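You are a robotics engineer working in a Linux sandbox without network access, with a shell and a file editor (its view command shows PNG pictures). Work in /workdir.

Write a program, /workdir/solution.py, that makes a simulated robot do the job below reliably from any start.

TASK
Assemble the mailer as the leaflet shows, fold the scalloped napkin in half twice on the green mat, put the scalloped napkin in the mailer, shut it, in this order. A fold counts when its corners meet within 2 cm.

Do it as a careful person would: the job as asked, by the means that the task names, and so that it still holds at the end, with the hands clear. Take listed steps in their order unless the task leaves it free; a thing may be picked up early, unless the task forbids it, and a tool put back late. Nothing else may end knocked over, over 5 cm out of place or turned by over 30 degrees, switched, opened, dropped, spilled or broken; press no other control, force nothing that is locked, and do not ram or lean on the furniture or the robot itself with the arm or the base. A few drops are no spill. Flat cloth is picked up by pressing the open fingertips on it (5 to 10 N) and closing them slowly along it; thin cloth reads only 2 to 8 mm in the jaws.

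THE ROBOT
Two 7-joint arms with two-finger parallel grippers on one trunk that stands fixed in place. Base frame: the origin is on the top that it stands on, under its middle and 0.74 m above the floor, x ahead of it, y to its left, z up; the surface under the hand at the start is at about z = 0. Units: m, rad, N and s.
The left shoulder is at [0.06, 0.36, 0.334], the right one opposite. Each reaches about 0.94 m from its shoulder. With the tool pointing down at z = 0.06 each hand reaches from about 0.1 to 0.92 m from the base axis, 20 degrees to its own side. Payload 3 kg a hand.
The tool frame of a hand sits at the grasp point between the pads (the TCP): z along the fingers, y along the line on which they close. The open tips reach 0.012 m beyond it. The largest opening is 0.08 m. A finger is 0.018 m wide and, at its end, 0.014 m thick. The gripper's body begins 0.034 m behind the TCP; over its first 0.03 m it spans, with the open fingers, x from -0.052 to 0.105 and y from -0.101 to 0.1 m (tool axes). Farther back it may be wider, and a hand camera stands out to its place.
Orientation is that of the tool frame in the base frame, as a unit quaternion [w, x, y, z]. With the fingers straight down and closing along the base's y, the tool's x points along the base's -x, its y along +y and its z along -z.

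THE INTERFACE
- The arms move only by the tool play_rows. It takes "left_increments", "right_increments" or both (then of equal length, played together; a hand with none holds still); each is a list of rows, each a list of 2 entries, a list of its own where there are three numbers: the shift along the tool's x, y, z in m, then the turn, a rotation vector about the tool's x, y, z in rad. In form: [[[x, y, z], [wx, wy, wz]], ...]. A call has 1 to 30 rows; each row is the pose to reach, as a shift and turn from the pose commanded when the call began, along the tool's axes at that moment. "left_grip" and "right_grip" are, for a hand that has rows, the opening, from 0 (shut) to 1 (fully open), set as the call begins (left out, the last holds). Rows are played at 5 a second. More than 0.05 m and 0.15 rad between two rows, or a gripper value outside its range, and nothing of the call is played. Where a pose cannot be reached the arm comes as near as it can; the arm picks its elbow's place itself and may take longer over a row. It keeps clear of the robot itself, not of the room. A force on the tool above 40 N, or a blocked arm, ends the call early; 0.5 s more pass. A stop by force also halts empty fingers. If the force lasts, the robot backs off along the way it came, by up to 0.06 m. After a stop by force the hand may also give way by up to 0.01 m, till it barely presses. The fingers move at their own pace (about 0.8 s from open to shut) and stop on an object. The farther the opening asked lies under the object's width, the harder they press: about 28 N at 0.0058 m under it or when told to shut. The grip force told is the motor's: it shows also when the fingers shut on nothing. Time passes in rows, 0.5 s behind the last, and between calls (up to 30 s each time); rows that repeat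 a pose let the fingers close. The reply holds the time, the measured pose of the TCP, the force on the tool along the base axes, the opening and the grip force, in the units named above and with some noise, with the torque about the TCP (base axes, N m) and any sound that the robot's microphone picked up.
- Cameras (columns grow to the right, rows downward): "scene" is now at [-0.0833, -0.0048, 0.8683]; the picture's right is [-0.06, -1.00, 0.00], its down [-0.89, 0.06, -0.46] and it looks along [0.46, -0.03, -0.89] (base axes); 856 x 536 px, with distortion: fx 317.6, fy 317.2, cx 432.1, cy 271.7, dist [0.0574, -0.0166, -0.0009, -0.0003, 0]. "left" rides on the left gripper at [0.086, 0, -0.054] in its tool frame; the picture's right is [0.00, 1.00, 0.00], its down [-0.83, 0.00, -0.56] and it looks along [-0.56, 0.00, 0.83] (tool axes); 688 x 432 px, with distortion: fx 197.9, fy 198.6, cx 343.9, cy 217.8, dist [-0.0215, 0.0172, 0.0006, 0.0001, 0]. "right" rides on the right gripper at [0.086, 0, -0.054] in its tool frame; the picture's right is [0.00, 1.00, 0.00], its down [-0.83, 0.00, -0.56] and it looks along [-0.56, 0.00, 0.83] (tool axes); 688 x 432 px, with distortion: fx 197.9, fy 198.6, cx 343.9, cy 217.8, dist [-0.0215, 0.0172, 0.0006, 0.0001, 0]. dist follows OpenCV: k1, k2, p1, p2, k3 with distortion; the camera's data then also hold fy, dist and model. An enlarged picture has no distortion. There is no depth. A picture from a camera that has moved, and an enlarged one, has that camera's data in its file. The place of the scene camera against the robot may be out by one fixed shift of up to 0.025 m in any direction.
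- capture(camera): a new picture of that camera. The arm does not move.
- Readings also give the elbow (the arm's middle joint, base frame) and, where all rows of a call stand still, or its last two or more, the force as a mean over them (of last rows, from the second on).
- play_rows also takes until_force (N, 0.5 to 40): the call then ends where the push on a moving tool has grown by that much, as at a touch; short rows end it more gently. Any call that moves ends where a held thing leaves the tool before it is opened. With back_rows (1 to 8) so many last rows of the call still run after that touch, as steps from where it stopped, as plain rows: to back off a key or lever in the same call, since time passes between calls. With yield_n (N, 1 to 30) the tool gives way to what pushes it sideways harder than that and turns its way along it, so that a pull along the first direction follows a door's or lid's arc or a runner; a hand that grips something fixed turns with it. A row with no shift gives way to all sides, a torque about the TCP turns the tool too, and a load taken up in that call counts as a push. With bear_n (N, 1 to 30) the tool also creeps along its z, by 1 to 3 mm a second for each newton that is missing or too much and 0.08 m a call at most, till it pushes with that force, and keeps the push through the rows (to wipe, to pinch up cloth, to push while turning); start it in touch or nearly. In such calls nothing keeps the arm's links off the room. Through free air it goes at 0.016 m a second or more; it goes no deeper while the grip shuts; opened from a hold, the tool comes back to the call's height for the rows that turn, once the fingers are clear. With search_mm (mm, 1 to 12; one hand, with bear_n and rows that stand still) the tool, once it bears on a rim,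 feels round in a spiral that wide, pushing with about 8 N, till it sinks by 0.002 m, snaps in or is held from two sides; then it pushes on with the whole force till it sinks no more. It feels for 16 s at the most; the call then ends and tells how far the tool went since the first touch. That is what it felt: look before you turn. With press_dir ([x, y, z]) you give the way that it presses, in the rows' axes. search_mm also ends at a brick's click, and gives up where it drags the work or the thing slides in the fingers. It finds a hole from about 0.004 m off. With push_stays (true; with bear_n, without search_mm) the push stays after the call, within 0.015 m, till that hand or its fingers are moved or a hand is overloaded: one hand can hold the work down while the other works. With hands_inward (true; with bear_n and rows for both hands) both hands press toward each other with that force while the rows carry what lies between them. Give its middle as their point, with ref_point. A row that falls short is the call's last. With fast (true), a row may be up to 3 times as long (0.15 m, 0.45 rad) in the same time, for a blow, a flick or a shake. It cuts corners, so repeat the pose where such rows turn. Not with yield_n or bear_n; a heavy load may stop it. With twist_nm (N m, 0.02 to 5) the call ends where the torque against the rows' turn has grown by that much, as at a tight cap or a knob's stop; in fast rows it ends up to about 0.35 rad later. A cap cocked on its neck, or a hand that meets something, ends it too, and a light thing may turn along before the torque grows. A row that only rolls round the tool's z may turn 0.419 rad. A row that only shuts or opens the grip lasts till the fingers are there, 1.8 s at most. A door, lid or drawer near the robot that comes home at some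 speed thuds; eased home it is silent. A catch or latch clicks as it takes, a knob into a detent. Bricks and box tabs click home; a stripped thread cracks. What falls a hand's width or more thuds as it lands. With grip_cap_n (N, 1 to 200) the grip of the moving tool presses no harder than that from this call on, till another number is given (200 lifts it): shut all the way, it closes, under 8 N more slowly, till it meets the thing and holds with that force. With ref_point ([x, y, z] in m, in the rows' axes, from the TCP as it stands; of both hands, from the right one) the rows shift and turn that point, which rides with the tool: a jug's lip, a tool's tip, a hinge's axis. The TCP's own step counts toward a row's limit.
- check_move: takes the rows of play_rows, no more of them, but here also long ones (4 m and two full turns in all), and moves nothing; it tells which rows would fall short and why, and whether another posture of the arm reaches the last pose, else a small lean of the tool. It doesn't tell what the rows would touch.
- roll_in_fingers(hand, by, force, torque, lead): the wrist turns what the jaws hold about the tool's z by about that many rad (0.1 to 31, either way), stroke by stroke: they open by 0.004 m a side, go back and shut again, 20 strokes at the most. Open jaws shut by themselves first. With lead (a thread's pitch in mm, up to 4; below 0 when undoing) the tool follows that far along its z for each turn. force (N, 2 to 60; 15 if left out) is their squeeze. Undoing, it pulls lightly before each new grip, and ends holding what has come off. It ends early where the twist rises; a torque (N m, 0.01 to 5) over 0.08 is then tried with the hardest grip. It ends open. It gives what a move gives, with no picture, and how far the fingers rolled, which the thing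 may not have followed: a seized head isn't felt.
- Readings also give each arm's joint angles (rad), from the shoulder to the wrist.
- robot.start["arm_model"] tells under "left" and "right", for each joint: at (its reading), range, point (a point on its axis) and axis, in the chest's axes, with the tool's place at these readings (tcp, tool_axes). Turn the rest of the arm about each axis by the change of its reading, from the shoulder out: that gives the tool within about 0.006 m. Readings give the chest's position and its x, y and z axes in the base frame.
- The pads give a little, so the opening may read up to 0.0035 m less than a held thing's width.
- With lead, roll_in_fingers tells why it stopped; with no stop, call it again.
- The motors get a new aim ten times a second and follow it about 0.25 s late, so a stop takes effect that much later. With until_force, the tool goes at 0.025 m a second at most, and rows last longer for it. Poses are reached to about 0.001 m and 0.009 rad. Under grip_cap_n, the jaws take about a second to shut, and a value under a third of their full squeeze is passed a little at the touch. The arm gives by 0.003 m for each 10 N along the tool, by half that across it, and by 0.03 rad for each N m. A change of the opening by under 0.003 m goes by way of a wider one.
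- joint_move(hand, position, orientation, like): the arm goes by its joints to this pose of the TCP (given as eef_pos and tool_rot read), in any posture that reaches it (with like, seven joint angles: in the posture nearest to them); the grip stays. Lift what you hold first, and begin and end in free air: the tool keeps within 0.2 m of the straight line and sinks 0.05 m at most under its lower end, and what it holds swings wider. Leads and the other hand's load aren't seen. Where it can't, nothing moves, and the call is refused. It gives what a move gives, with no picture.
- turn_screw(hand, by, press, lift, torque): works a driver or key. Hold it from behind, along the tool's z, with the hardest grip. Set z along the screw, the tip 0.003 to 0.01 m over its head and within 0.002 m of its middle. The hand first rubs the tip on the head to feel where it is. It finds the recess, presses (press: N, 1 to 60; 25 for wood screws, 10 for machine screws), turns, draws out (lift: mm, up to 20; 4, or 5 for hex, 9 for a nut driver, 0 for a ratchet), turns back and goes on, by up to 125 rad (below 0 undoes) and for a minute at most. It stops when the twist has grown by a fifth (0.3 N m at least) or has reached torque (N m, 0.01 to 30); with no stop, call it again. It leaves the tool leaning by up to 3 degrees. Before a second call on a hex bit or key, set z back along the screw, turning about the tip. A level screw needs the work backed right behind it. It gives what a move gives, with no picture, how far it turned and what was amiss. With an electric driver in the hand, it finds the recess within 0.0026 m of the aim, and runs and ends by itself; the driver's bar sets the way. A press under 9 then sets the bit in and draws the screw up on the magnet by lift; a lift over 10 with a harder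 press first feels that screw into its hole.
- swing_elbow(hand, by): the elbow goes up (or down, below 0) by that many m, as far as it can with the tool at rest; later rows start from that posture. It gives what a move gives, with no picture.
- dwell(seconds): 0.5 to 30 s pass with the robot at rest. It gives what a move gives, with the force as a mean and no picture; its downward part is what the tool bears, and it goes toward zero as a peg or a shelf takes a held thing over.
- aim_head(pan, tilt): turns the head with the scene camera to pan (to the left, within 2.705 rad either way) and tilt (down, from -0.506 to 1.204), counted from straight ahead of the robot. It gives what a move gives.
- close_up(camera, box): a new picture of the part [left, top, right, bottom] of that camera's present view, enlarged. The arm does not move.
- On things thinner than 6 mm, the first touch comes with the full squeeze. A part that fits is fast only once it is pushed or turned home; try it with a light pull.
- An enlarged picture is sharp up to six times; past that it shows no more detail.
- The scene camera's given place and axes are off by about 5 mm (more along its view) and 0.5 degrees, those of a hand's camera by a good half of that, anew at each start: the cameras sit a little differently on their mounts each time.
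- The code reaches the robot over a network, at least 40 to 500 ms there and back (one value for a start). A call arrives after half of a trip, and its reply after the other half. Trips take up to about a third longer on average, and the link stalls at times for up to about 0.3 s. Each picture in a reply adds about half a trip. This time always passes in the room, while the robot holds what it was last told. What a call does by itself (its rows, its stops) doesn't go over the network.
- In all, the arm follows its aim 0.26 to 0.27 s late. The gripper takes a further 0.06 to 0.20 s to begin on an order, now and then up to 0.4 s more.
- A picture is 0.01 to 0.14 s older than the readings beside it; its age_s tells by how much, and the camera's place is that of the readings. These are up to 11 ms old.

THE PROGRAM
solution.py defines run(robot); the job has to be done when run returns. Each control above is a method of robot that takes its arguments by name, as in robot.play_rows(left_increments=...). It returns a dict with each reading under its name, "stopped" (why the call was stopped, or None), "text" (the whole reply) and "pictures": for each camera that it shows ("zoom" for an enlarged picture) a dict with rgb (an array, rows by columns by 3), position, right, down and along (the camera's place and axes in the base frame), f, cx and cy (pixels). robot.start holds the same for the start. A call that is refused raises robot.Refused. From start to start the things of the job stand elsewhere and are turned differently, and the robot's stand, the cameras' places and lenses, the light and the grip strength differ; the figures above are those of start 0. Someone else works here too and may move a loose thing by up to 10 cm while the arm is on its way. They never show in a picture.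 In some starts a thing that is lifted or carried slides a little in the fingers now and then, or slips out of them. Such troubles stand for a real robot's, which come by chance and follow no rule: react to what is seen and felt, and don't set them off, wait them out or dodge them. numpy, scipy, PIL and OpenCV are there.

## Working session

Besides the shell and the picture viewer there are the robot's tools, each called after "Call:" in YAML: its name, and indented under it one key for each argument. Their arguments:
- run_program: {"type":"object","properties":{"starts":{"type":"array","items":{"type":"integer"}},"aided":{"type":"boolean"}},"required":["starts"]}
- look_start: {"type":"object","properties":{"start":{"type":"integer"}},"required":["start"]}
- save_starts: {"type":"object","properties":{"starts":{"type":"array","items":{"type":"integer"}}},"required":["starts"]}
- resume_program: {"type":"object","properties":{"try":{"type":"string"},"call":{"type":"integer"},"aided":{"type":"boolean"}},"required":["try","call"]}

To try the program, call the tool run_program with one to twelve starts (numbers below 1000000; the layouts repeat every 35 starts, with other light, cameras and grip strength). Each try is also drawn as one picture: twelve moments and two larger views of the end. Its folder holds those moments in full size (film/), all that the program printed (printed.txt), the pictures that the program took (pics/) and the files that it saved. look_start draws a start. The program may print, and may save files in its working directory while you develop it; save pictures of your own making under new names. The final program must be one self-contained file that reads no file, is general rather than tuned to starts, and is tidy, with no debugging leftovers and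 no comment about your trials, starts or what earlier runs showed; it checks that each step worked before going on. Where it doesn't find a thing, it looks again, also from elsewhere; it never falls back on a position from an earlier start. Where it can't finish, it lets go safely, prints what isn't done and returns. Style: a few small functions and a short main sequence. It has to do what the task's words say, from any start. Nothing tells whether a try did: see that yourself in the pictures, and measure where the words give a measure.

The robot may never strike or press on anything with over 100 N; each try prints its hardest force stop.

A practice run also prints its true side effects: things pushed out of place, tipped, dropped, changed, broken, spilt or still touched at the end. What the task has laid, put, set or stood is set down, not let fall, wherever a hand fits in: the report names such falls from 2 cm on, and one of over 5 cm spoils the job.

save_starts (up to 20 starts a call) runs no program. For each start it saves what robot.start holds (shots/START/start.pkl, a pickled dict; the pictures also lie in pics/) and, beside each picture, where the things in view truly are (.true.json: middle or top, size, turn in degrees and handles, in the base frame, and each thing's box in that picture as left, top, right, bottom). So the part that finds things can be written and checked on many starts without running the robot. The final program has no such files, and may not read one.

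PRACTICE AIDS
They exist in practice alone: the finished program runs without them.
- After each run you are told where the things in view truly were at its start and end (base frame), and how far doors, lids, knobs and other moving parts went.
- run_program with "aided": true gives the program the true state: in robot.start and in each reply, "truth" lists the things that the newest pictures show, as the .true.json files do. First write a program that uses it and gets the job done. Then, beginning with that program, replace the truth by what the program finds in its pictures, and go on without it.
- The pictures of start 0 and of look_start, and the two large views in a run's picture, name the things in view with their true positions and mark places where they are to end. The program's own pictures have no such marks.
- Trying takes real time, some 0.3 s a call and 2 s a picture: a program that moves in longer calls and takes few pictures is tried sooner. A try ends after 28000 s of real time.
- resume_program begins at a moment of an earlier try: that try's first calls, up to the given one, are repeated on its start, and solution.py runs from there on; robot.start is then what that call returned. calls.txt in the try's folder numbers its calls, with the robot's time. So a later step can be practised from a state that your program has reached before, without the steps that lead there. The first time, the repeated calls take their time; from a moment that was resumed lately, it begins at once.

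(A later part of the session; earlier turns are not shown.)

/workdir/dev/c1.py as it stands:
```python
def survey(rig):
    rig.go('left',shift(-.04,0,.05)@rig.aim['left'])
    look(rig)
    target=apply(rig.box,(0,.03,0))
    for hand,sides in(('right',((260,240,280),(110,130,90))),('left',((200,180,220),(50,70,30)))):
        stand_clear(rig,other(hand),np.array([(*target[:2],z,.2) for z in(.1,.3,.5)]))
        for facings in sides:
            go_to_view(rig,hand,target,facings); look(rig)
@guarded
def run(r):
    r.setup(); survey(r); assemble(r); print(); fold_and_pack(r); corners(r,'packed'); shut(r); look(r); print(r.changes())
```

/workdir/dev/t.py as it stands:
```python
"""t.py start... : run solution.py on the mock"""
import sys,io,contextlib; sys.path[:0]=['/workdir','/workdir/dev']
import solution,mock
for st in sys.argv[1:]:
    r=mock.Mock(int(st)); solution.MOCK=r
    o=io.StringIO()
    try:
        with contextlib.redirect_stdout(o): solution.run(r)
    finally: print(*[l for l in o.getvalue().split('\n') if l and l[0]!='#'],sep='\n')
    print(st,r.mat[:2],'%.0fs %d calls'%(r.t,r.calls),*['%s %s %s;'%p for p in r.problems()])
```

```bash
cd /workdir; ls; wc -l src/*.py dev/aid.py dev/c1.py dev/t.py; cat src/core.py src/card.py
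```

```text
dev
log.txt
pics
runs
shots
solution.py
src
start0
  344 src/box.py
   66 src/card.py
  193 src/core.py
  147 src/main.py
   83 src/napkin.py
  349 src/plan.py
  115 dev/aid.py
   11 dev/c1.py
   10 dev/t.py
 1318 total
import cv2
import numpy as np
from scipy.spatial.transform import Rotation

HANDS = ('left', 'right')
UP, ACROSS = np.array([0., 0., 1.]), np.array([1., 0., 0.])
TIP = 0.0124          # finger ends beyond the TCP
HALF = 0.0085         # half the width of a finger
THICK = 0.0133        # thickness of a finger end
CARD = 0.003


class Failed(Exception):
    """A step that could not be completed."""


# ---------------------------------------------------------------- geometry

def vec(*values):
    return np.array(values, float)


def sin(degrees):
    return np.sin(np.radians(degrees))


def cos(degrees):
    return np.cos(np.radians(degrees))


def wrap(degrees):
    return (degrees + 180) % 360 - 180


def heading(v):
    return np.degrees(np.arctan2(v[1], v[0]))


def shift(x=0., y=0., z=0.):
    pose = np.eye(4)
    pose[:3, 3] = x, y, z
    return pose


def spin(axis, degrees, about=(0, 0, 0)):
    pose = np.eye(4)
    pose[:3, :3] = Rotation.from_rotvec(np.radians(degrees) * vec(*axis)).as_matrix()
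    pose[:3, 3] = about - pose[:3, :3] @ about
    return pose


def flat(x, y, yaw):
    return shift(x, y) @ spin(UP, yaw)


def apply(pose, points):
    return np.asarray(points, float) @ pose[:3, :3].T + pose[:3, 3]


def tool(at, facing, lean=0., toward=0., point=(0, 0, 0), nod=0.):
    """Pose of a hand that has `point` (tool axes, from between the finger ends) at `at`.

    `facing` is the direction of its camera side; the wrist leans by `nod` that way and by `lean` to `toward`.
    """
    turn = spin((-sin(toward), cos(toward), 0), lean) @ spin(UP, facing) @ spin((0, 1, 0), nod)
    return shift(*at) @ turn @ np.diag([1., -1, -1, 1]) @ shift(-point[0], -point[1], -point[2] - TIP)


def mirror(pose, side):
    """The same hand pose for the other side of the y axis, when `side` is -1."""
    return np.diag([side, 1, 1, 1.]) @ pose @ np.diag([1, side, 1, 1.])


def between(a, b, t):
    pose = np.eye(4)
    turn = Rotation.from_matrix(a[:3, :3].T @ b[:3, :3]).as_rotvec()
    pose[:3, :3] = a[:3, :3] @ Rotation.from_rotvec(turn * t).as_matrix()
    pose[:3, 3] = a[:3, 3] + t * (b[:3, 3] - a[:3, 3])
    return pose


def gap(a, b):
    turn = Rotation.from_matrix(a[:3, :3].T @ b[:3, :3]).magnitude()
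    return np.linalg.norm(a[:3, 3] - b[:3, 3]), turn


# ---------------------------------------------------------------- moving the arms

class Rig:
    """The robot, with the pose that each hand was last told to take."""

    def __init__(self, robot):
        self.robot = robot
        self.now = robot.start
        self.aim = {hand: self.pose(hand) for hand in HANDS}
        self.swing = {'left': 0., 'right': 0.}
        self.box, self.folds = None, dict.fromkeys(PANELS, 0.)
        self.holder, self.clicked, self.packed, self.keep_off = None, set(), False, 0.

    def call(self, control, **arguments):
        try:
            reply = getattr(self.robot, control)(**arguments)
        except self.robot.Refused as refusal:
            raise Failed('%s was refused: %s' % (control, refusal))
        if 'left_eef_pos' in reply:
            self.now = reply
        return reply

    def pose(self, hand):
        w, x, y, z = self.now[hand + '_tool_rot']
        pose = shift(*self.now[hand + '_eef_pos'])
        pose[:3, :3] = Rotation.from_quat([x, y, z, w]).as_matrix()
        return pose

    def force(self, hand):
        return vec(*self.now[hand + '_ft_force'])

    def width(self, hand):
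        return self.now[hand + '_gripper_width']

    def heard(self, sound):
        return any(line.startswith('heard') and sound in line for line in self.now['text'].splitlines())

    def move(self, paths, speed=0.2, rate=0.7, rest=0, grip=None, folding=(), **options):
        """Lead the hands through their lists of poses together.

        `grip` maps hands to openings, `folding` creases to the angles that the move leaves them at.
        """
        self.folds.update(folding)
        paths = {hand: [self.aim[hand]] + list(path) for hand, path in paths.items()}
        rows = {hand: [] for hand in paths}
        for i in range(max(map(len, paths.values())) - 1):
            legs = {hand: (path[min(i, len(path) - 1)], path[min(i + 1, len(path) - 1)])
                    for hand, path in paths.items()}
            seconds = max(max(far / speed, turn / rate) for far, turn in (gap(*leg) for leg in legs.values()))
            count = max(1, int(np.ceil(5 * seconds - 0.01)))
            for hand, leg in legs.items():
                rows[hand] += [between(*leg, k / count) for k in range(1, count + 1)]
        rows = {hand: poses + poses[-1:] * rest for hand, poses in rows.items()}
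        for first in range(0, max(map(len, rows.values())), 30):
            self.play({hand: poses[first:first + 30] for hand, poses in rows.items()}, grip or {}, options)
            grip = None

    def play(self, rows, grip, options, again=1):
        """Play up to 30 rows; after a jolt that has passed, the hands go on to where they were meant to."""
        arguments = dict(options)
        for hand, poses in rows.items():
            steps = [np.linalg.inv(self.aim[hand]) @ pose for pose in poses]
            arguments[hand + '_increments'] = [
                [step[:3, 3].tolist(), Rotation.from_matrix(step[:3, :3]).as_rotvec().tolist()] for step in steps]
            if hand in grip:
                arguments[hand + '_grip'] = float(np.clip(grip[hand] / 0.08, 0, 1))
        stopped = self.call('play_rows', **arguments)['stopped']
        if not stopped:
            self.aim.update({hand: self.pose(hand) if 'bear_n' in options else poses[-1]
                             for hand, poses in rows.items()})
            return
        count = len(next(iter(rows.values())))
        meant = {hand: rows.get(hand, [self.aim[hand]] * count) for hand in HANDS}
        self.aim = {hand: self.pose(hand) for hand in HANDS}
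        if not again:
            raise Failed('a move was stopped: %s' % stopped)
        row = int(np.argmin([sum(np.dot(gap(self.aim[hand], meant[hand][i]), (1, 0.1)) for hand in rows)
                             for i in range(count)]))
        back = max(gap(self.aim[hand], meant[hand][row])[0] for hand in HANDS)
        steps = np.linspace(0, 1, int(back / 0.006) + 3)[1:]
        self.play({hand: [between(self.aim[hand], meant[hand][row], t) for t in steps] for hand in HANDS}, {}, {}, 0)
        self.play({hand: poses[row:] for hand, poses in rows.items()}, grip, options, 0)

    def swing_to(self, hand, pose, posture):
        """Go by the joints, to end in `posture`."""
        turn = np.roll(Rotation.from_matrix(pose[:3, :3]).as_quat(), 1)
        stopped = self.call('joint_move', hand=hand, position=pose[:3, 3].tolist(), orientation=turn.tolist(),
                            like=posture.tolist())['stopped']
        self.aim[hand] = self.pose(hand)
        if stopped:
            raise Failed('a move was stopped: %s' % stopped)

    def go(self, hand, *poses, grip=None, **options):
        self.move({hand: poses}, grip=None if grip is None else {hand: grip}, **options)

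    def set_grip(self, hand, opening, rest=4):
        self.go(hand, self.aim[hand], grip=opening, rest=rest)

    def grasp(self, hand, what):
        self.set_grip(hand, 0)
        if not 0.001 < self.width(hand) < 0.008:
            raise Failed('the %s hand did not get hold of %s' % (hand, what))

    def press(self, hand, touching, newtons):
        """From just above, come down to the pose `touching` and keep a push there."""
        self.go(hand, shift(z=0.004) @ touching, speed=0.08)
        self.go(hand, shift(z=-0.0005 * newtons) @ touching, speed=0.01, rest=1)


# ---------------------------------------------------------------- the mailer
# Mailer frame: origin on the table under the middle of the base, x to its right, y to its lid.

WALL_Y = 0.0865       # front and back creases
WALL = 0.0475         # height of the front wall
LID_REACH = 0.2575    # from the back crease to the edge of the tuck


def both_halves(half):
    return half + [(-x, y) for x, y in half[::-1]]


def card_panels():
    """Panel name: parent, a point of its crease, the way it runs from there, flat outline."""
    panels = {
        'base': (None, (0, 0), (1, 0), both_halves([(.098, -.0865), (.098, .0865)])),
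        'front': ('base', (0, -.0865), (0, -1), both_halves([(.095, -.0865), (.095, -.134), (.0105, -.134),
                                                            (.0074, -.1266), (.001, -.1235)])[::-1]),
        'back': ('base', (0, .0865), (0, 1), both_halves([(.095, .0865), (.095, .1346)])),
        'lid': ('back', (0, .1346), (0, 1), both_halves([(.087, .1346), (.087, .3043)])),
        'tuck': ('lid', (0, .3043), (0, 1), both_halves([(.082, .3043), (.082, .322), (.079, .333),
                                                        (.071, .341), (.06, .344)]))}
    ear = [(.095, .0885), (.173, .0895), (.177, .094), (.177, .116), (.152, .128), (.095, .132)]
    sided = {
        'front ear': ('front', .095, [(x, -y) for x, y in ear]),
        'back ear': ('back', .095, ear),
        'outer': ('base', .098, [(.098, -.0865), (.1463, -.0865), (.1463, .0865), (.098, .0865)]),
        'top': ('outer', .1463, [(.1463, -.083), (.153, -.083), (.153, .083), (.1463, .083)]),
        'inner': ('top', .153, [(.153, -.083), (.1985, -.0805), (.1985, -.062), (.2015, -.06), (.2015, -.032),
                                (.1985, -.03), (.1985, .03), (.2015, .032), (.2015, .06), (.1985, .062),
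                                (.1985, .0805), (.153, .083)]),
        'wing': ('lid', .087, [(.087, .137), (.095, .141), (.107, .158), (.119, .185), (.1255, .208),
                               (.1255, .283), (.087, .296)])}
    for side in (1, -1):
        for name, (parent, crease, outline) in sided.items():
            panels[name, side] = (parent if parent in panels else (parent, side), (side * crease, 0), (side, 0),
                                  [(side * x, y) for x, y in outline])
    return panels


PANELS = card_panels()


def panel_poses(box, folds):
    """Where each panel has been taken from its flat place, with the creases at the angles `folds`."""
    poses = {None: box}
    for name, (parent, crease, way, _) in PANELS.items():
        poses[name] = poses[parent] @ spin((way[1], -way[0], 0), folds.get(name, 0), (*crease, CARD / 2))
    return poses


def card_points(box, folds, above=-1.):
    """Points spread over the card, leaving out those lower than `above`."""
    points = []
    for name, pose in panel_poses(box, folds).items():
        if name:
            rim = np.array(PANELS[name][3])
            rim = np.concatenate([np.linspace(a, b, int(np.linalg.norm(b - a) / 0.03) + 1, endpoint=False)
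                                  for a, b in zip(rim, np.roll(rim, -1, 0))])
            spread = np.concatenate([rim, (rim[::2] + rim.mean(0)) / 2, [rim.mean(0)]])
            points.append(apply(pose, np.c_[spread, np.full(len(spread), CARD / 2)]))
    points = np.concatenate(points)
    points = points[points[:, 2] > above]
    return points[np.unique(np.round(points / 0.012), axis=0, return_index=True)[1]]
```

```bash
cd /workdir; cat src/plan.py
```

```text
# ---------------------------------------------------------------- reach and clearance

BACK_WALL, SIDE_WALL = 0.38, 0.83     # from the middle of the mat
MAT = 0.158                           # half its size
CLEAR = 0.03


class Arm:
    """Kinematics of one arm, for many postures at once."""

    def __init__(self, start, hand):
        model, chest = start['arm_model'][hand], vec(*start['chest position'])
        self.side = 1 if hand == 'left' else -1
        self.zero = vec(*model['at'])
        self.low, self.high = np.transpose(model['range'])
        self.points = model['point'] + chest
        self.axes = model['axis'] / np.linalg.norm(model['axis'], axis=1, keepdims=True)
        self.tool = shift(*(model['tcp'] + chest))
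        self.tool[:3, :3] = Rotation.from_matrix(np.transpose(model['tool_axes'])).as_matrix()
        self.inward = -self.side * np.sign(self.forward(np.array([[0, 0, 0, 1.5, 0, 1.5, 0]]))[2][5, 0, 1])

    def forward(self, q):
        """Tool poses, and a point and the direction of every joint axis."""
        pose, points, axes = np.tile(np.eye(4), (len(q), 1, 1)), [], []
        for point, axis, angle in zip(self.points, self.axes, (q - self.zero).T):
            points.append(pose[:, :3] @ np.r_[point, 1])
            axes.append(pose[:, :3, :3] @ axis)
            joint = np.tile(np.eye(4), (len(q), 1, 1))
            joint[:, :3, :3] = Rotation.from_rotvec(np.outer(angle, axis)).as_matrix()
            joint[:, :3, 3] = point - joint[:, :3, :3] @ point
            pose = pose @ joint
        return pose @ self.tool, np.array(points), np.array(axes)

    def solve(self, q, goals, rounds=4, swing=None):
        """Postures near `q` that reach the goals, and by how much they miss them.

        `swing` asks for an elbow that far out of the upright plane through shoulder and wrist.
        """
        low, high = self.low + 0.02, self.high - 0.02
        for left in range(rounds, -1, -1):
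            pose, points, axes = self.forward(q)
            turn = Rotation.from_matrix(goals[:, :3, :3] @ pose[:, :3, :3].transpose(0, 2, 1)).as_rotvec()
            error = np.c_[goals[:, :3, 3] - pose[:, :3, 3], 0.3 * turn]
            if not left:
                return q, np.linalg.norm(error, axis=1)
            slope = np.concatenate([np.cross(axes, pose[:, :3, 3] - points), 0.3 * axes], 2).transpose(1, 2, 0)
            eased = (slope * np.clip(np.minimum(q - low, high - q) / 0.3, 0.02, 1)[:, None]).transpose(0, 2, 1)
            inverse = eased @ np.linalg.inv(slope @ eased + 1e-4 * np.eye(6))
            drift = 0.3 * (np.maximum(0, 0.5 - q + low) - np.maximum(0, 0.5 - high + q))
            if swing is not None:
                out = np.cross(UP, points[5] - points[0]) * self.side
                out /= np.linalg.norm(out, axis=1, keepdims=True)
                lever = (np.cross(axes[:3], points[3] - points[:3]) * out).sum(2).T
                drift[:, :3] += 10 * lever * (swing - ((points[3] - points[0]) * out).sum(1))[:, None]
            step = (inverse @ error[..., None] + (left > 2) * (np.eye(7) - inverse @ slope) @ drift[..., None])[..., 0]
            q = np.clip(q + step / np.maximum(1, abs(step).max(1, keepdims=True) / 0.3), low, high)

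    def reach(self, goals, swing=0.):
        """Elbow-up postures for the goals, found afresh."""
        wrist = goals[:, :3, 3] - 0.2 * goals[:, :3, 2] - self.points[0]
        q = np.tile([0, 0.3, 0, 2.2, 0, 0.64, 0], (len(goals), 1))
        q[:, 0] = np.arctan2(wrist[:, 1], wrist[:, 0]) * np.sign(self.axes[0, 2])
        pose, _, axes = self.forward(q)
        roll = np.radians(facing_of(goals) - facing_of(pose)) * np.sign(axes[6, :, 2])
        middle = (self.low[6] + self.high[6]) / 2
        q[:, 6] = (roll - middle + np.pi) % (2 * np.pi) - np.pi + middle
        return self.solve(np.clip(q, self.low + 0.05, self.high - 0.05), goals, 14, swing)[0]

    def balls(self, q):
        """The arm as balls (x, y, z, radius): 4 column, 4 upper arm, 13 forearm, 15 hand, 2 fingers."""
        pose, p, a = self.forward(q)
        bulge = p[5] + 0.075 * self.inward * a[5]

        def hand(x, y, z):
            return pose[:, :3] @ (x, y, z, 1)
        links = [(p[0] - 0.22 * UP, p[0], .085, 4), (p[1], p[2], .075, 4),
                 (p[3] - .055 * a[3], p[3] + .055 * a[3], .065, 2), (bulge + .4 * (p[3] - p[5]), bulge, .05, 3),
                 (p[3], p[4], .065, 6), (p[5] - .03 * a[5], p[5] + .03 * a[5], .06, 2),
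                 (hand(0, 0, -.25), hand(0, 0, -.12), .052, 4), (hand(.085, 0, -.068),) * 2 + (.022, 1),
                 (hand(-.02, -.075, -.061), hand(-.02, .075, -.061), .027, 5),
                 (hand(.01, -.075, -.061), hand(.01, .075, -.061), .027, 5),
                 (hand(0, -.04, 0), hand(0, .04, 0), .012, 2)]
        return np.stack([np.c_[start + t * (end - start), np.full(len(q), radius)]
                         for start, end, radius, count in links for t in np.linspace(0, 1, count)], 1)


def facing_of(poses):
    """Direction of the camera side of hands, as it would be if they stood upright."""
    x, z = poses[..., :3, 0], poses[..., :3, 2]
    x = x - x[..., 2:] * (z - UP) / (z[..., 2:] - 1)
    return np.degrees(np.arctan2(x[..., 1], x[..., 0]))


def as_balls(points):
    return np.concatenate([points, np.zeros(points.shape[:-1] + (1,))], -1)


def apart(a, b):
    """Least gap between two sets of balls, for each of many cases."""
    centres = a[..., :, None, :3].astype('f4') - b[..., None, :, :3].astype('f4')
    gaps = np.sqrt(np.einsum('...i,...i', centres, centres)) - a[..., :, None, 3] - b[..., None, :, 3]
    return gaps.min((-1, -2), initial=1.)


def room_gap(rig, balls):
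    x, y, z, radius = np.moveaxis(balls, -1, 0)
    front, end = rig.leaflet
    leaflet = np.linalg.norm(np.maximum(0, [0.93 * (front + 0.4 * z - x), end - y, z - 0.265]), axis=0) + 0.01
    return (np.min([rig.mat[0] + BACK_WALL - x, y - rig.mat[1] + SIDE_WALL - 0.015, leaflet], 0) - radius).min(-1)


def arm_gap(rig, hand, q):
    """How much an arm in the postures `q` has to spare, and its balls."""
    arm = rig.arms[hand]
    balls = arm.balls(q)
    pole = np.hypot(balls[:, 8:, 0] + 0.05, balls[:, 8:, 1]) - balls[:, 8:, 3] - 0.02
    return np.min([0.4 * np.minimum(q - arm.low, arm.high - q).min(1) - 0.01, apart(balls[:, 19:], balls[:, :5]),
                   room_gap(rig, balls[:, 8:]), pole.min(1)], 0), balls


def posture(rig, hand):
    return np.array([rig.now[hand + '_joint angles']])


def other(hand):
    return HANDS[hand == 'left']


def raised(arm, q, pose, heights=(0.07, 0.12, 0.18, 0.25, 0.32)):
    """Postures with the hand lifted from `pose` to each of the heights."""
    found = []
    for height in heights:
        q = arm.solve(q, (shift(z=max(0., height - pose[2, 3])) @ pose)[None], 6)[0]
        found.append(q[0])
    return found


def best_route(rig, hand, goal):
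    """Postures on the way up, across and down to `goal` that keep clear of things; and the room to spare."""
    arm, start = rig.arms[hand], posture(rig, hand)
    end = arm.reach(goal[None], rig.swing[hand])
    ups, downs = raised(arm, start, rig.aim[hand]), raised(arm, end, goal)
    middles = np.array([(up + down) / 2 for up in ups for down in downs])
    poses = arm.forward(middles)[0]
    detours = [arm.solve(middles, shift(*by) @ poses, 6, rig.swing[hand])[0]
               for by in ((0, 0, .1), (.12, 0, 0), (-.12, 0, 0), (0, .12, 0), (0, -.12, 0))]
    routes = np.array([(start[0], ups[i // len(downs)], middle, downs[i % len(downs)], end[0])
                       for some in [middles] + detours for i, middle in enumerate(some)])
    card = as_balls(card_points(rig.box, rig.folds, 0.02))
    neighbour = rig.arms[other(hand)].balls(posture(rig, other(hand)))[0]
    spare, tips = np.ones(len(routes)), []
    for leg, count in enumerate((2, 8, 8, 3)):
        for t in np.linspace(0, 1, count + 1)[:-1] + 0.5 / count:
            room, balls = arm_gap(rig, hand, (1 - t) * routes[:, leg] + t * routes[:, leg + 1])
            near = apart(balls[:, 8:] if leg in (1, 2) else balls[:, 8:-12], card) + 0.01
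            low = balls[:, -12:, 2].min(1) - 0.02 if leg in (1, 2) else room
            spare = np.min([spare, room, near, low, apart(balls[:, 8:], neighbour) + 0.01], 0)
            tips.append(balls[:, -1, :3])
    effort = np.linalg.norm(np.diff(tips, axis=0), axis=2).sum(0) + 0.2 * (np.arange(len(routes)) >= len(middles))
    best = np.argmin(effort + 30 * np.maximum(0, CLEAR - spare))
    return routes[best, [1, 3] if best < len(middles) else [1, 2, 3]], spare[best]


def travel(rig, hand, goal, grip=None):
    if isinstance(rig, Rehearsal):
        return rig.jump(hand, goal)
    far, turn = gap(shift(z=goal[2, 3] - rig.aim[hand][2, 3]) @ rig.aim[hand], goal)
    if far < 0.03 and turn < 0.2:
        return rig.go(hand, shift(z=max(0., rig.aim[hand][2, 3] - goal[2, 3])) @ goal, goal, grip=grip, speed=0.12)
    postures, rig.spare = best_route(rig, hand, goal)
    poses = rig.arms[hand].forward(postures)[0]
    rise = max(0., poses[0, 2, 3] - rig.aim[hand][2, 3])
    if rise > 0.01 or grip is not None and abs(grip - rig.width(hand)) > 0.005:
        rig.go(hand, shift(z=rise) @ rig.aim[hand], grip=grip)
    for pose, q in zip(poses[1:], postures[1:]):
        rig.swing_to(hand, pose, q)
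    rig.go(hand, goal, grip=grip)


class Rehearsal(Rig):
    """Stands in for the robot and notes the poses that a step asks for, in the mailer's frame."""

    def __init__(self, rig):
        self.box, self.folds, self.packed = np.eye(4), dict(rig.folds), rig.packed
        self.aim, self.moments, self.holder, self.clicked = {}, [], None, set()

    def call(self, control, **arguments):
        pass

    def width(self, hand):
        return CARD

    def force(self, hand):
        return np.zeros(3)

    def heard(self, sound):
        return True

    def jump(self, hand, goal):
        self.aim[hand] = goal
        self.moments.append((hand, goal, True, dict(self.folds)))

    def move(self, paths, folding=(), **_):
        before = dict(self.folds)
        for hand, path in paths.items():
            for part, pose in enumerate(path, 1):
                for name in folding:
                    self.folds[name] = np.interp(part, (0, len(path)), (before.get(name, 0), folding[name]))
                far, turn = gap(pose, [moment[1] for moment in self.moments if moment[0] == hand][-1])
                if far > 0.04 or turn > 0.3:
                    self.moments.append((hand, pose, False, dict(self.folds)))
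            self.aim[hand] = path[-1]


def card_gap(rig, places, folds):
    """How far the card stays from the mat, the room and the right arm's foot, at each of `places`."""
    points = as_balls(card_points(np.eye(4), folds) @ places[:, :3, :3].transpose(0, 2, 1) + places[:, None, :3, 3])
    x, y, z = points[..., 0], points[..., 1], points[..., 2]
    mat = np.maximum(np.maximum(abs(x - rig.mat[0]), abs(y - rig.mat[1])) - MAT - rig.keep_off, z - 0.01) + CLEAR
    foot = np.where(z > 0.01, np.maximum(x - 0.15, abs(y + 0.36) - 0.09) + 0.015, x + 0.1)
    return np.minimum(np.minimum(mat, foot).min(1), room_gap(rig, points) + 0.01)


def step_gap(rig, step, places):
    """How much there is to spare when `step` is done with the mailer at each of `places`."""
    trial = Rehearsal(rig)
    step(trial)
    spare, q, balls = card_gap(rig, places, rig.folds), {}, {}
    for hand, pose, afresh, folds in trial.moments:
        arm, goals = rig.arms[hand], places @ pose
        q[hand], miss = arm.solve(arm.reach(goals, rig.swing[hand]) if afresh else q[hand], goals, 5)
        room, balls[hand] = arm_gap(rig, hand, q[hand])
        room = np.where(miss > 0.004, -miss, room)
        links = np.concatenate([some[:, 8:21] for some in balls.values()], 1)
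        links[..., :3] = (links[..., :3] - places[:, None, :3, 3]) @ places[:, :3, :3]
        spare = np.min([spare, room, apart(links, as_balls(card_points(np.eye(4), folds, 0.1))) + 0.02], 0)
        if len(balls) == 2:
            spare = np.minimum(spare, apart(balls['left'][:, 8:], balls['right']) + 0.015)
    return spare


def slide_gap(rig, grip, path):
    """How much there is to spare while the mailer is taken by `grip` through the places `path`."""
    places = np.array([between(a, b, t) for a, b in zip([rig.box] + path, path) for t in np.linspace(0, 1, 8)])
    trial = Rehearsal(rig)
    take_front_wall(trial, *grip)
    spare = card_gap(rig, places, trial.folds)
    spare = [np.maximum(spare, spare - min(spare[0] - 0.025, 0)).min() + 0.005]
    hand, arm = grip[0], rig.arms[grip[0]]
    q = posture(rig, hand) if grip == rig.holder else arm.reach((rig.box @ trial.held)[None], rig.swing[hand])
    for place in places:
        q, miss = arm.solve(q, (place @ trial.held)[None], 6)
        room, balls = arm_gap(rig, hand, q)
        spare += [-miss[0] if miss[0] > 0.004 else room[0] + 0.01,
                  apart(balls[0, 8:21], as_balls(card_points(place, trial.folds, 0.1))) + 0.03]
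    return min(spare)


def best_place(rig, ways, yaws):
    """Which of the `ways` of doing a step has most room, and where the mailer should stand for it.

    Returns the way, the grip on the front wall that takes the mailer there (None if it may stay) and its path.
    """
    here = [step_gap(rig, way, rig.box[None])[0] for way in ways]
    rig.spare = max(here),
    if max(here) < CLEAR:
        places = np.array([flat(x, rig.mat[1] - y, yaw) for x in np.arange(0.28, 0.56, 0.03)
                           for y in np.arange(0.29, 0.58, 0.03) for yaw in yaws])
        places = places[card_gap(rig, places, rig.folds) > 0.015]
        spare = np.minimum([step_gap(rig, way, places) for way in ways], CLEAR + 0.01)
        worth = spare.max(0) - [np.dot(gap(rig.box, place), (0.02, 0.004)) for place in places]
        grips = sorted([('left', -1), ('right', 1), ('left', 1), ('right', -1)], key=lambda grip: grip != rig.holder)
        for i in np.argsort(-worth)[:12]:
            if spare[:, i].max() < max(here) + 0.006:
                continue
            middle = between(rig.box, places[i], 0.5)
            for grip in grips:
                for path in [[]] + [[shift(x, y) @ middle] for x, y in ((0, -.06), (.06, -.06), (-.06, -.06), (0, -.12))]:
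                    if slide_gap(rig, grip, path + [places[i]]) > 0.022:
                        rig.spare += spare[:, i].max(),
                        return ways[spare[:, i].argmax()], grip, path + [places[i]]
    return ways[np.argmax(here)], None, []


def best_carry(rig, goals):
    """The grip on the flat blank, and its path, that get nearest to one of the places `goals`."""
    paths = np.array([[shift(*4 * t * (1 - t) * vec(*bow)) @ between(rig.box, goal, t) for t in np.linspace(0, 1, 13)]
                      for goal in goals for bow in ((0, 0), (0, -.05), (.05, -.03), (.1, -.03))])
    grips = edge_grips()
    room = np.array([card_gap(rig, path, rig.folds) for path in paths])
    room = np.tile(np.maximum(room, room - min(room[0, 0] - CLEAR, 0)), (len(grips), 1)) + 0.005
    q, balls = {}, {}
    for i in range(paths.shape[1]):
        for hand, arm in rig.arms.items():
            poses = np.concatenate([paths[:, i] @ grip[hand] for grip in grips])
            q[hand], miss = arm.solve(q[hand] if i else arm.reach(poses), poses, 5)
            spare, balls[hand] = arm_gap(rig, hand, q[hand])
            room[:, i] = np.minimum(room[:, i], np.where(miss > 0.004, -miss, spare))
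        room[:, i] = np.minimum(room[:, i], apart(balls['left'][:, 8:], balls['right']) + 0.01)
    room = np.minimum.accumulate(np.minimum(room, CLEAR + 0.01), 1).reshape(len(grips), len(paths), -1)
    to_go = np.array([[min(np.dot(gap(place, goal), (1, 0.2)) for goal in goals) for place in path] for path in paths])
    worth = np.minimum(room, 10 * room - 0.22) - 0.5 * (to_go + 0.03 * (to_go > 0.001))
    grip, path, end = np.unravel_index(np.argmax(worth[..., 2:]), worth[..., 2:].shape)
    rig.spare = room[grip, path, end + 2]
    return grips[grip], list(paths[path, 1:end + 3])


def swept(rig, step):
    """The hand that begins `step`, and the room that it and the card take up till the other hand joins in."""
    trial = Rehearsal(rig)
    step(trial)
    first, balls = trial.moments[0][0], []
    arm = rig.arms[first]
    for hand, pose, afresh, folds in trial.moments:
        if hand != first:
            break
        goal = (rig.box @ pose)[None]
        q = arm.solve(arm.reach(goal, rig.swing[hand]) if afresh else q, goal, 5)[0]
        balls += [arm.balls(q)[0, 8:], as_balls(card_points(rig.box, folds, 0.06))]
        if afresh:
            balls.append(arm.balls(arm.solve(q, shift(z=0.1) @ goal, 5)[0])[0, 8:])
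    return first, np.concatenate(balls)


def stand_clear(rig, hand, balls):
    """Take a hand to a resting place, unless it is well away from `balls` already."""
    arm, y = rig.arms[hand], rig.mat[1]
    if apart(arm.balls(posture(rig, hand))[0, 8:], balls) > 0.05:
        return
    if hand == 'left':
        rests = [tool((x, y + by, z), 150) for x, by, z in ((.33, -.03, .2), (.33, .1, .2), (.38, .28, .3))]
    else:
        rests = [tool((x, max(y - by, -0.62), z), 190) for z in (.3, .42, .54) for by in (.55, .66) for x in (.42, .52, .33)]
    room, arms = arm_gap(rig, hand, arm.reach(np.array(rests), rig.swing[hand]))
    travel(rig, hand, rests[np.argmax(np.min([room + 0.025, apart(arms[:, 8:], balls), 0.065 + 0 * room], 0))])


def go_to_view(rig, hand, target, facings):
    """Take a hand to where its camera has a good view of `target`."""
    arm, neighbour = rig.arms[hand], rig.arms[other(hand)].balls(posture(rig, other(hand)))[0]
    offsets = np.array([(x, y, z) for x in (0, .07, .14, -.07) for y in (0, .1, -.1) for z in (.22, .3, .38)])
    poses = np.array([tool(vec(*target[:2], 0) + offset, facing) for facing in facings for offset in offsets])
    q, miss = arm.solve(arm.reach(poses), poses)
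    room, balls = arm_gap(rig, hand, q)
    card = as_balls(card_points(rig.box, rig.folds, 0.02))
    room = np.min([room, apart(balls[:, 8:], card), apart(balls[:, 8:], neighbour), 0.04 - 20 * miss], 0)
    travel(rig, hand, poses[np.argmax(20 * room - np.tile(np.linalg.norm(offsets, axis=1), len(facings)))])
```

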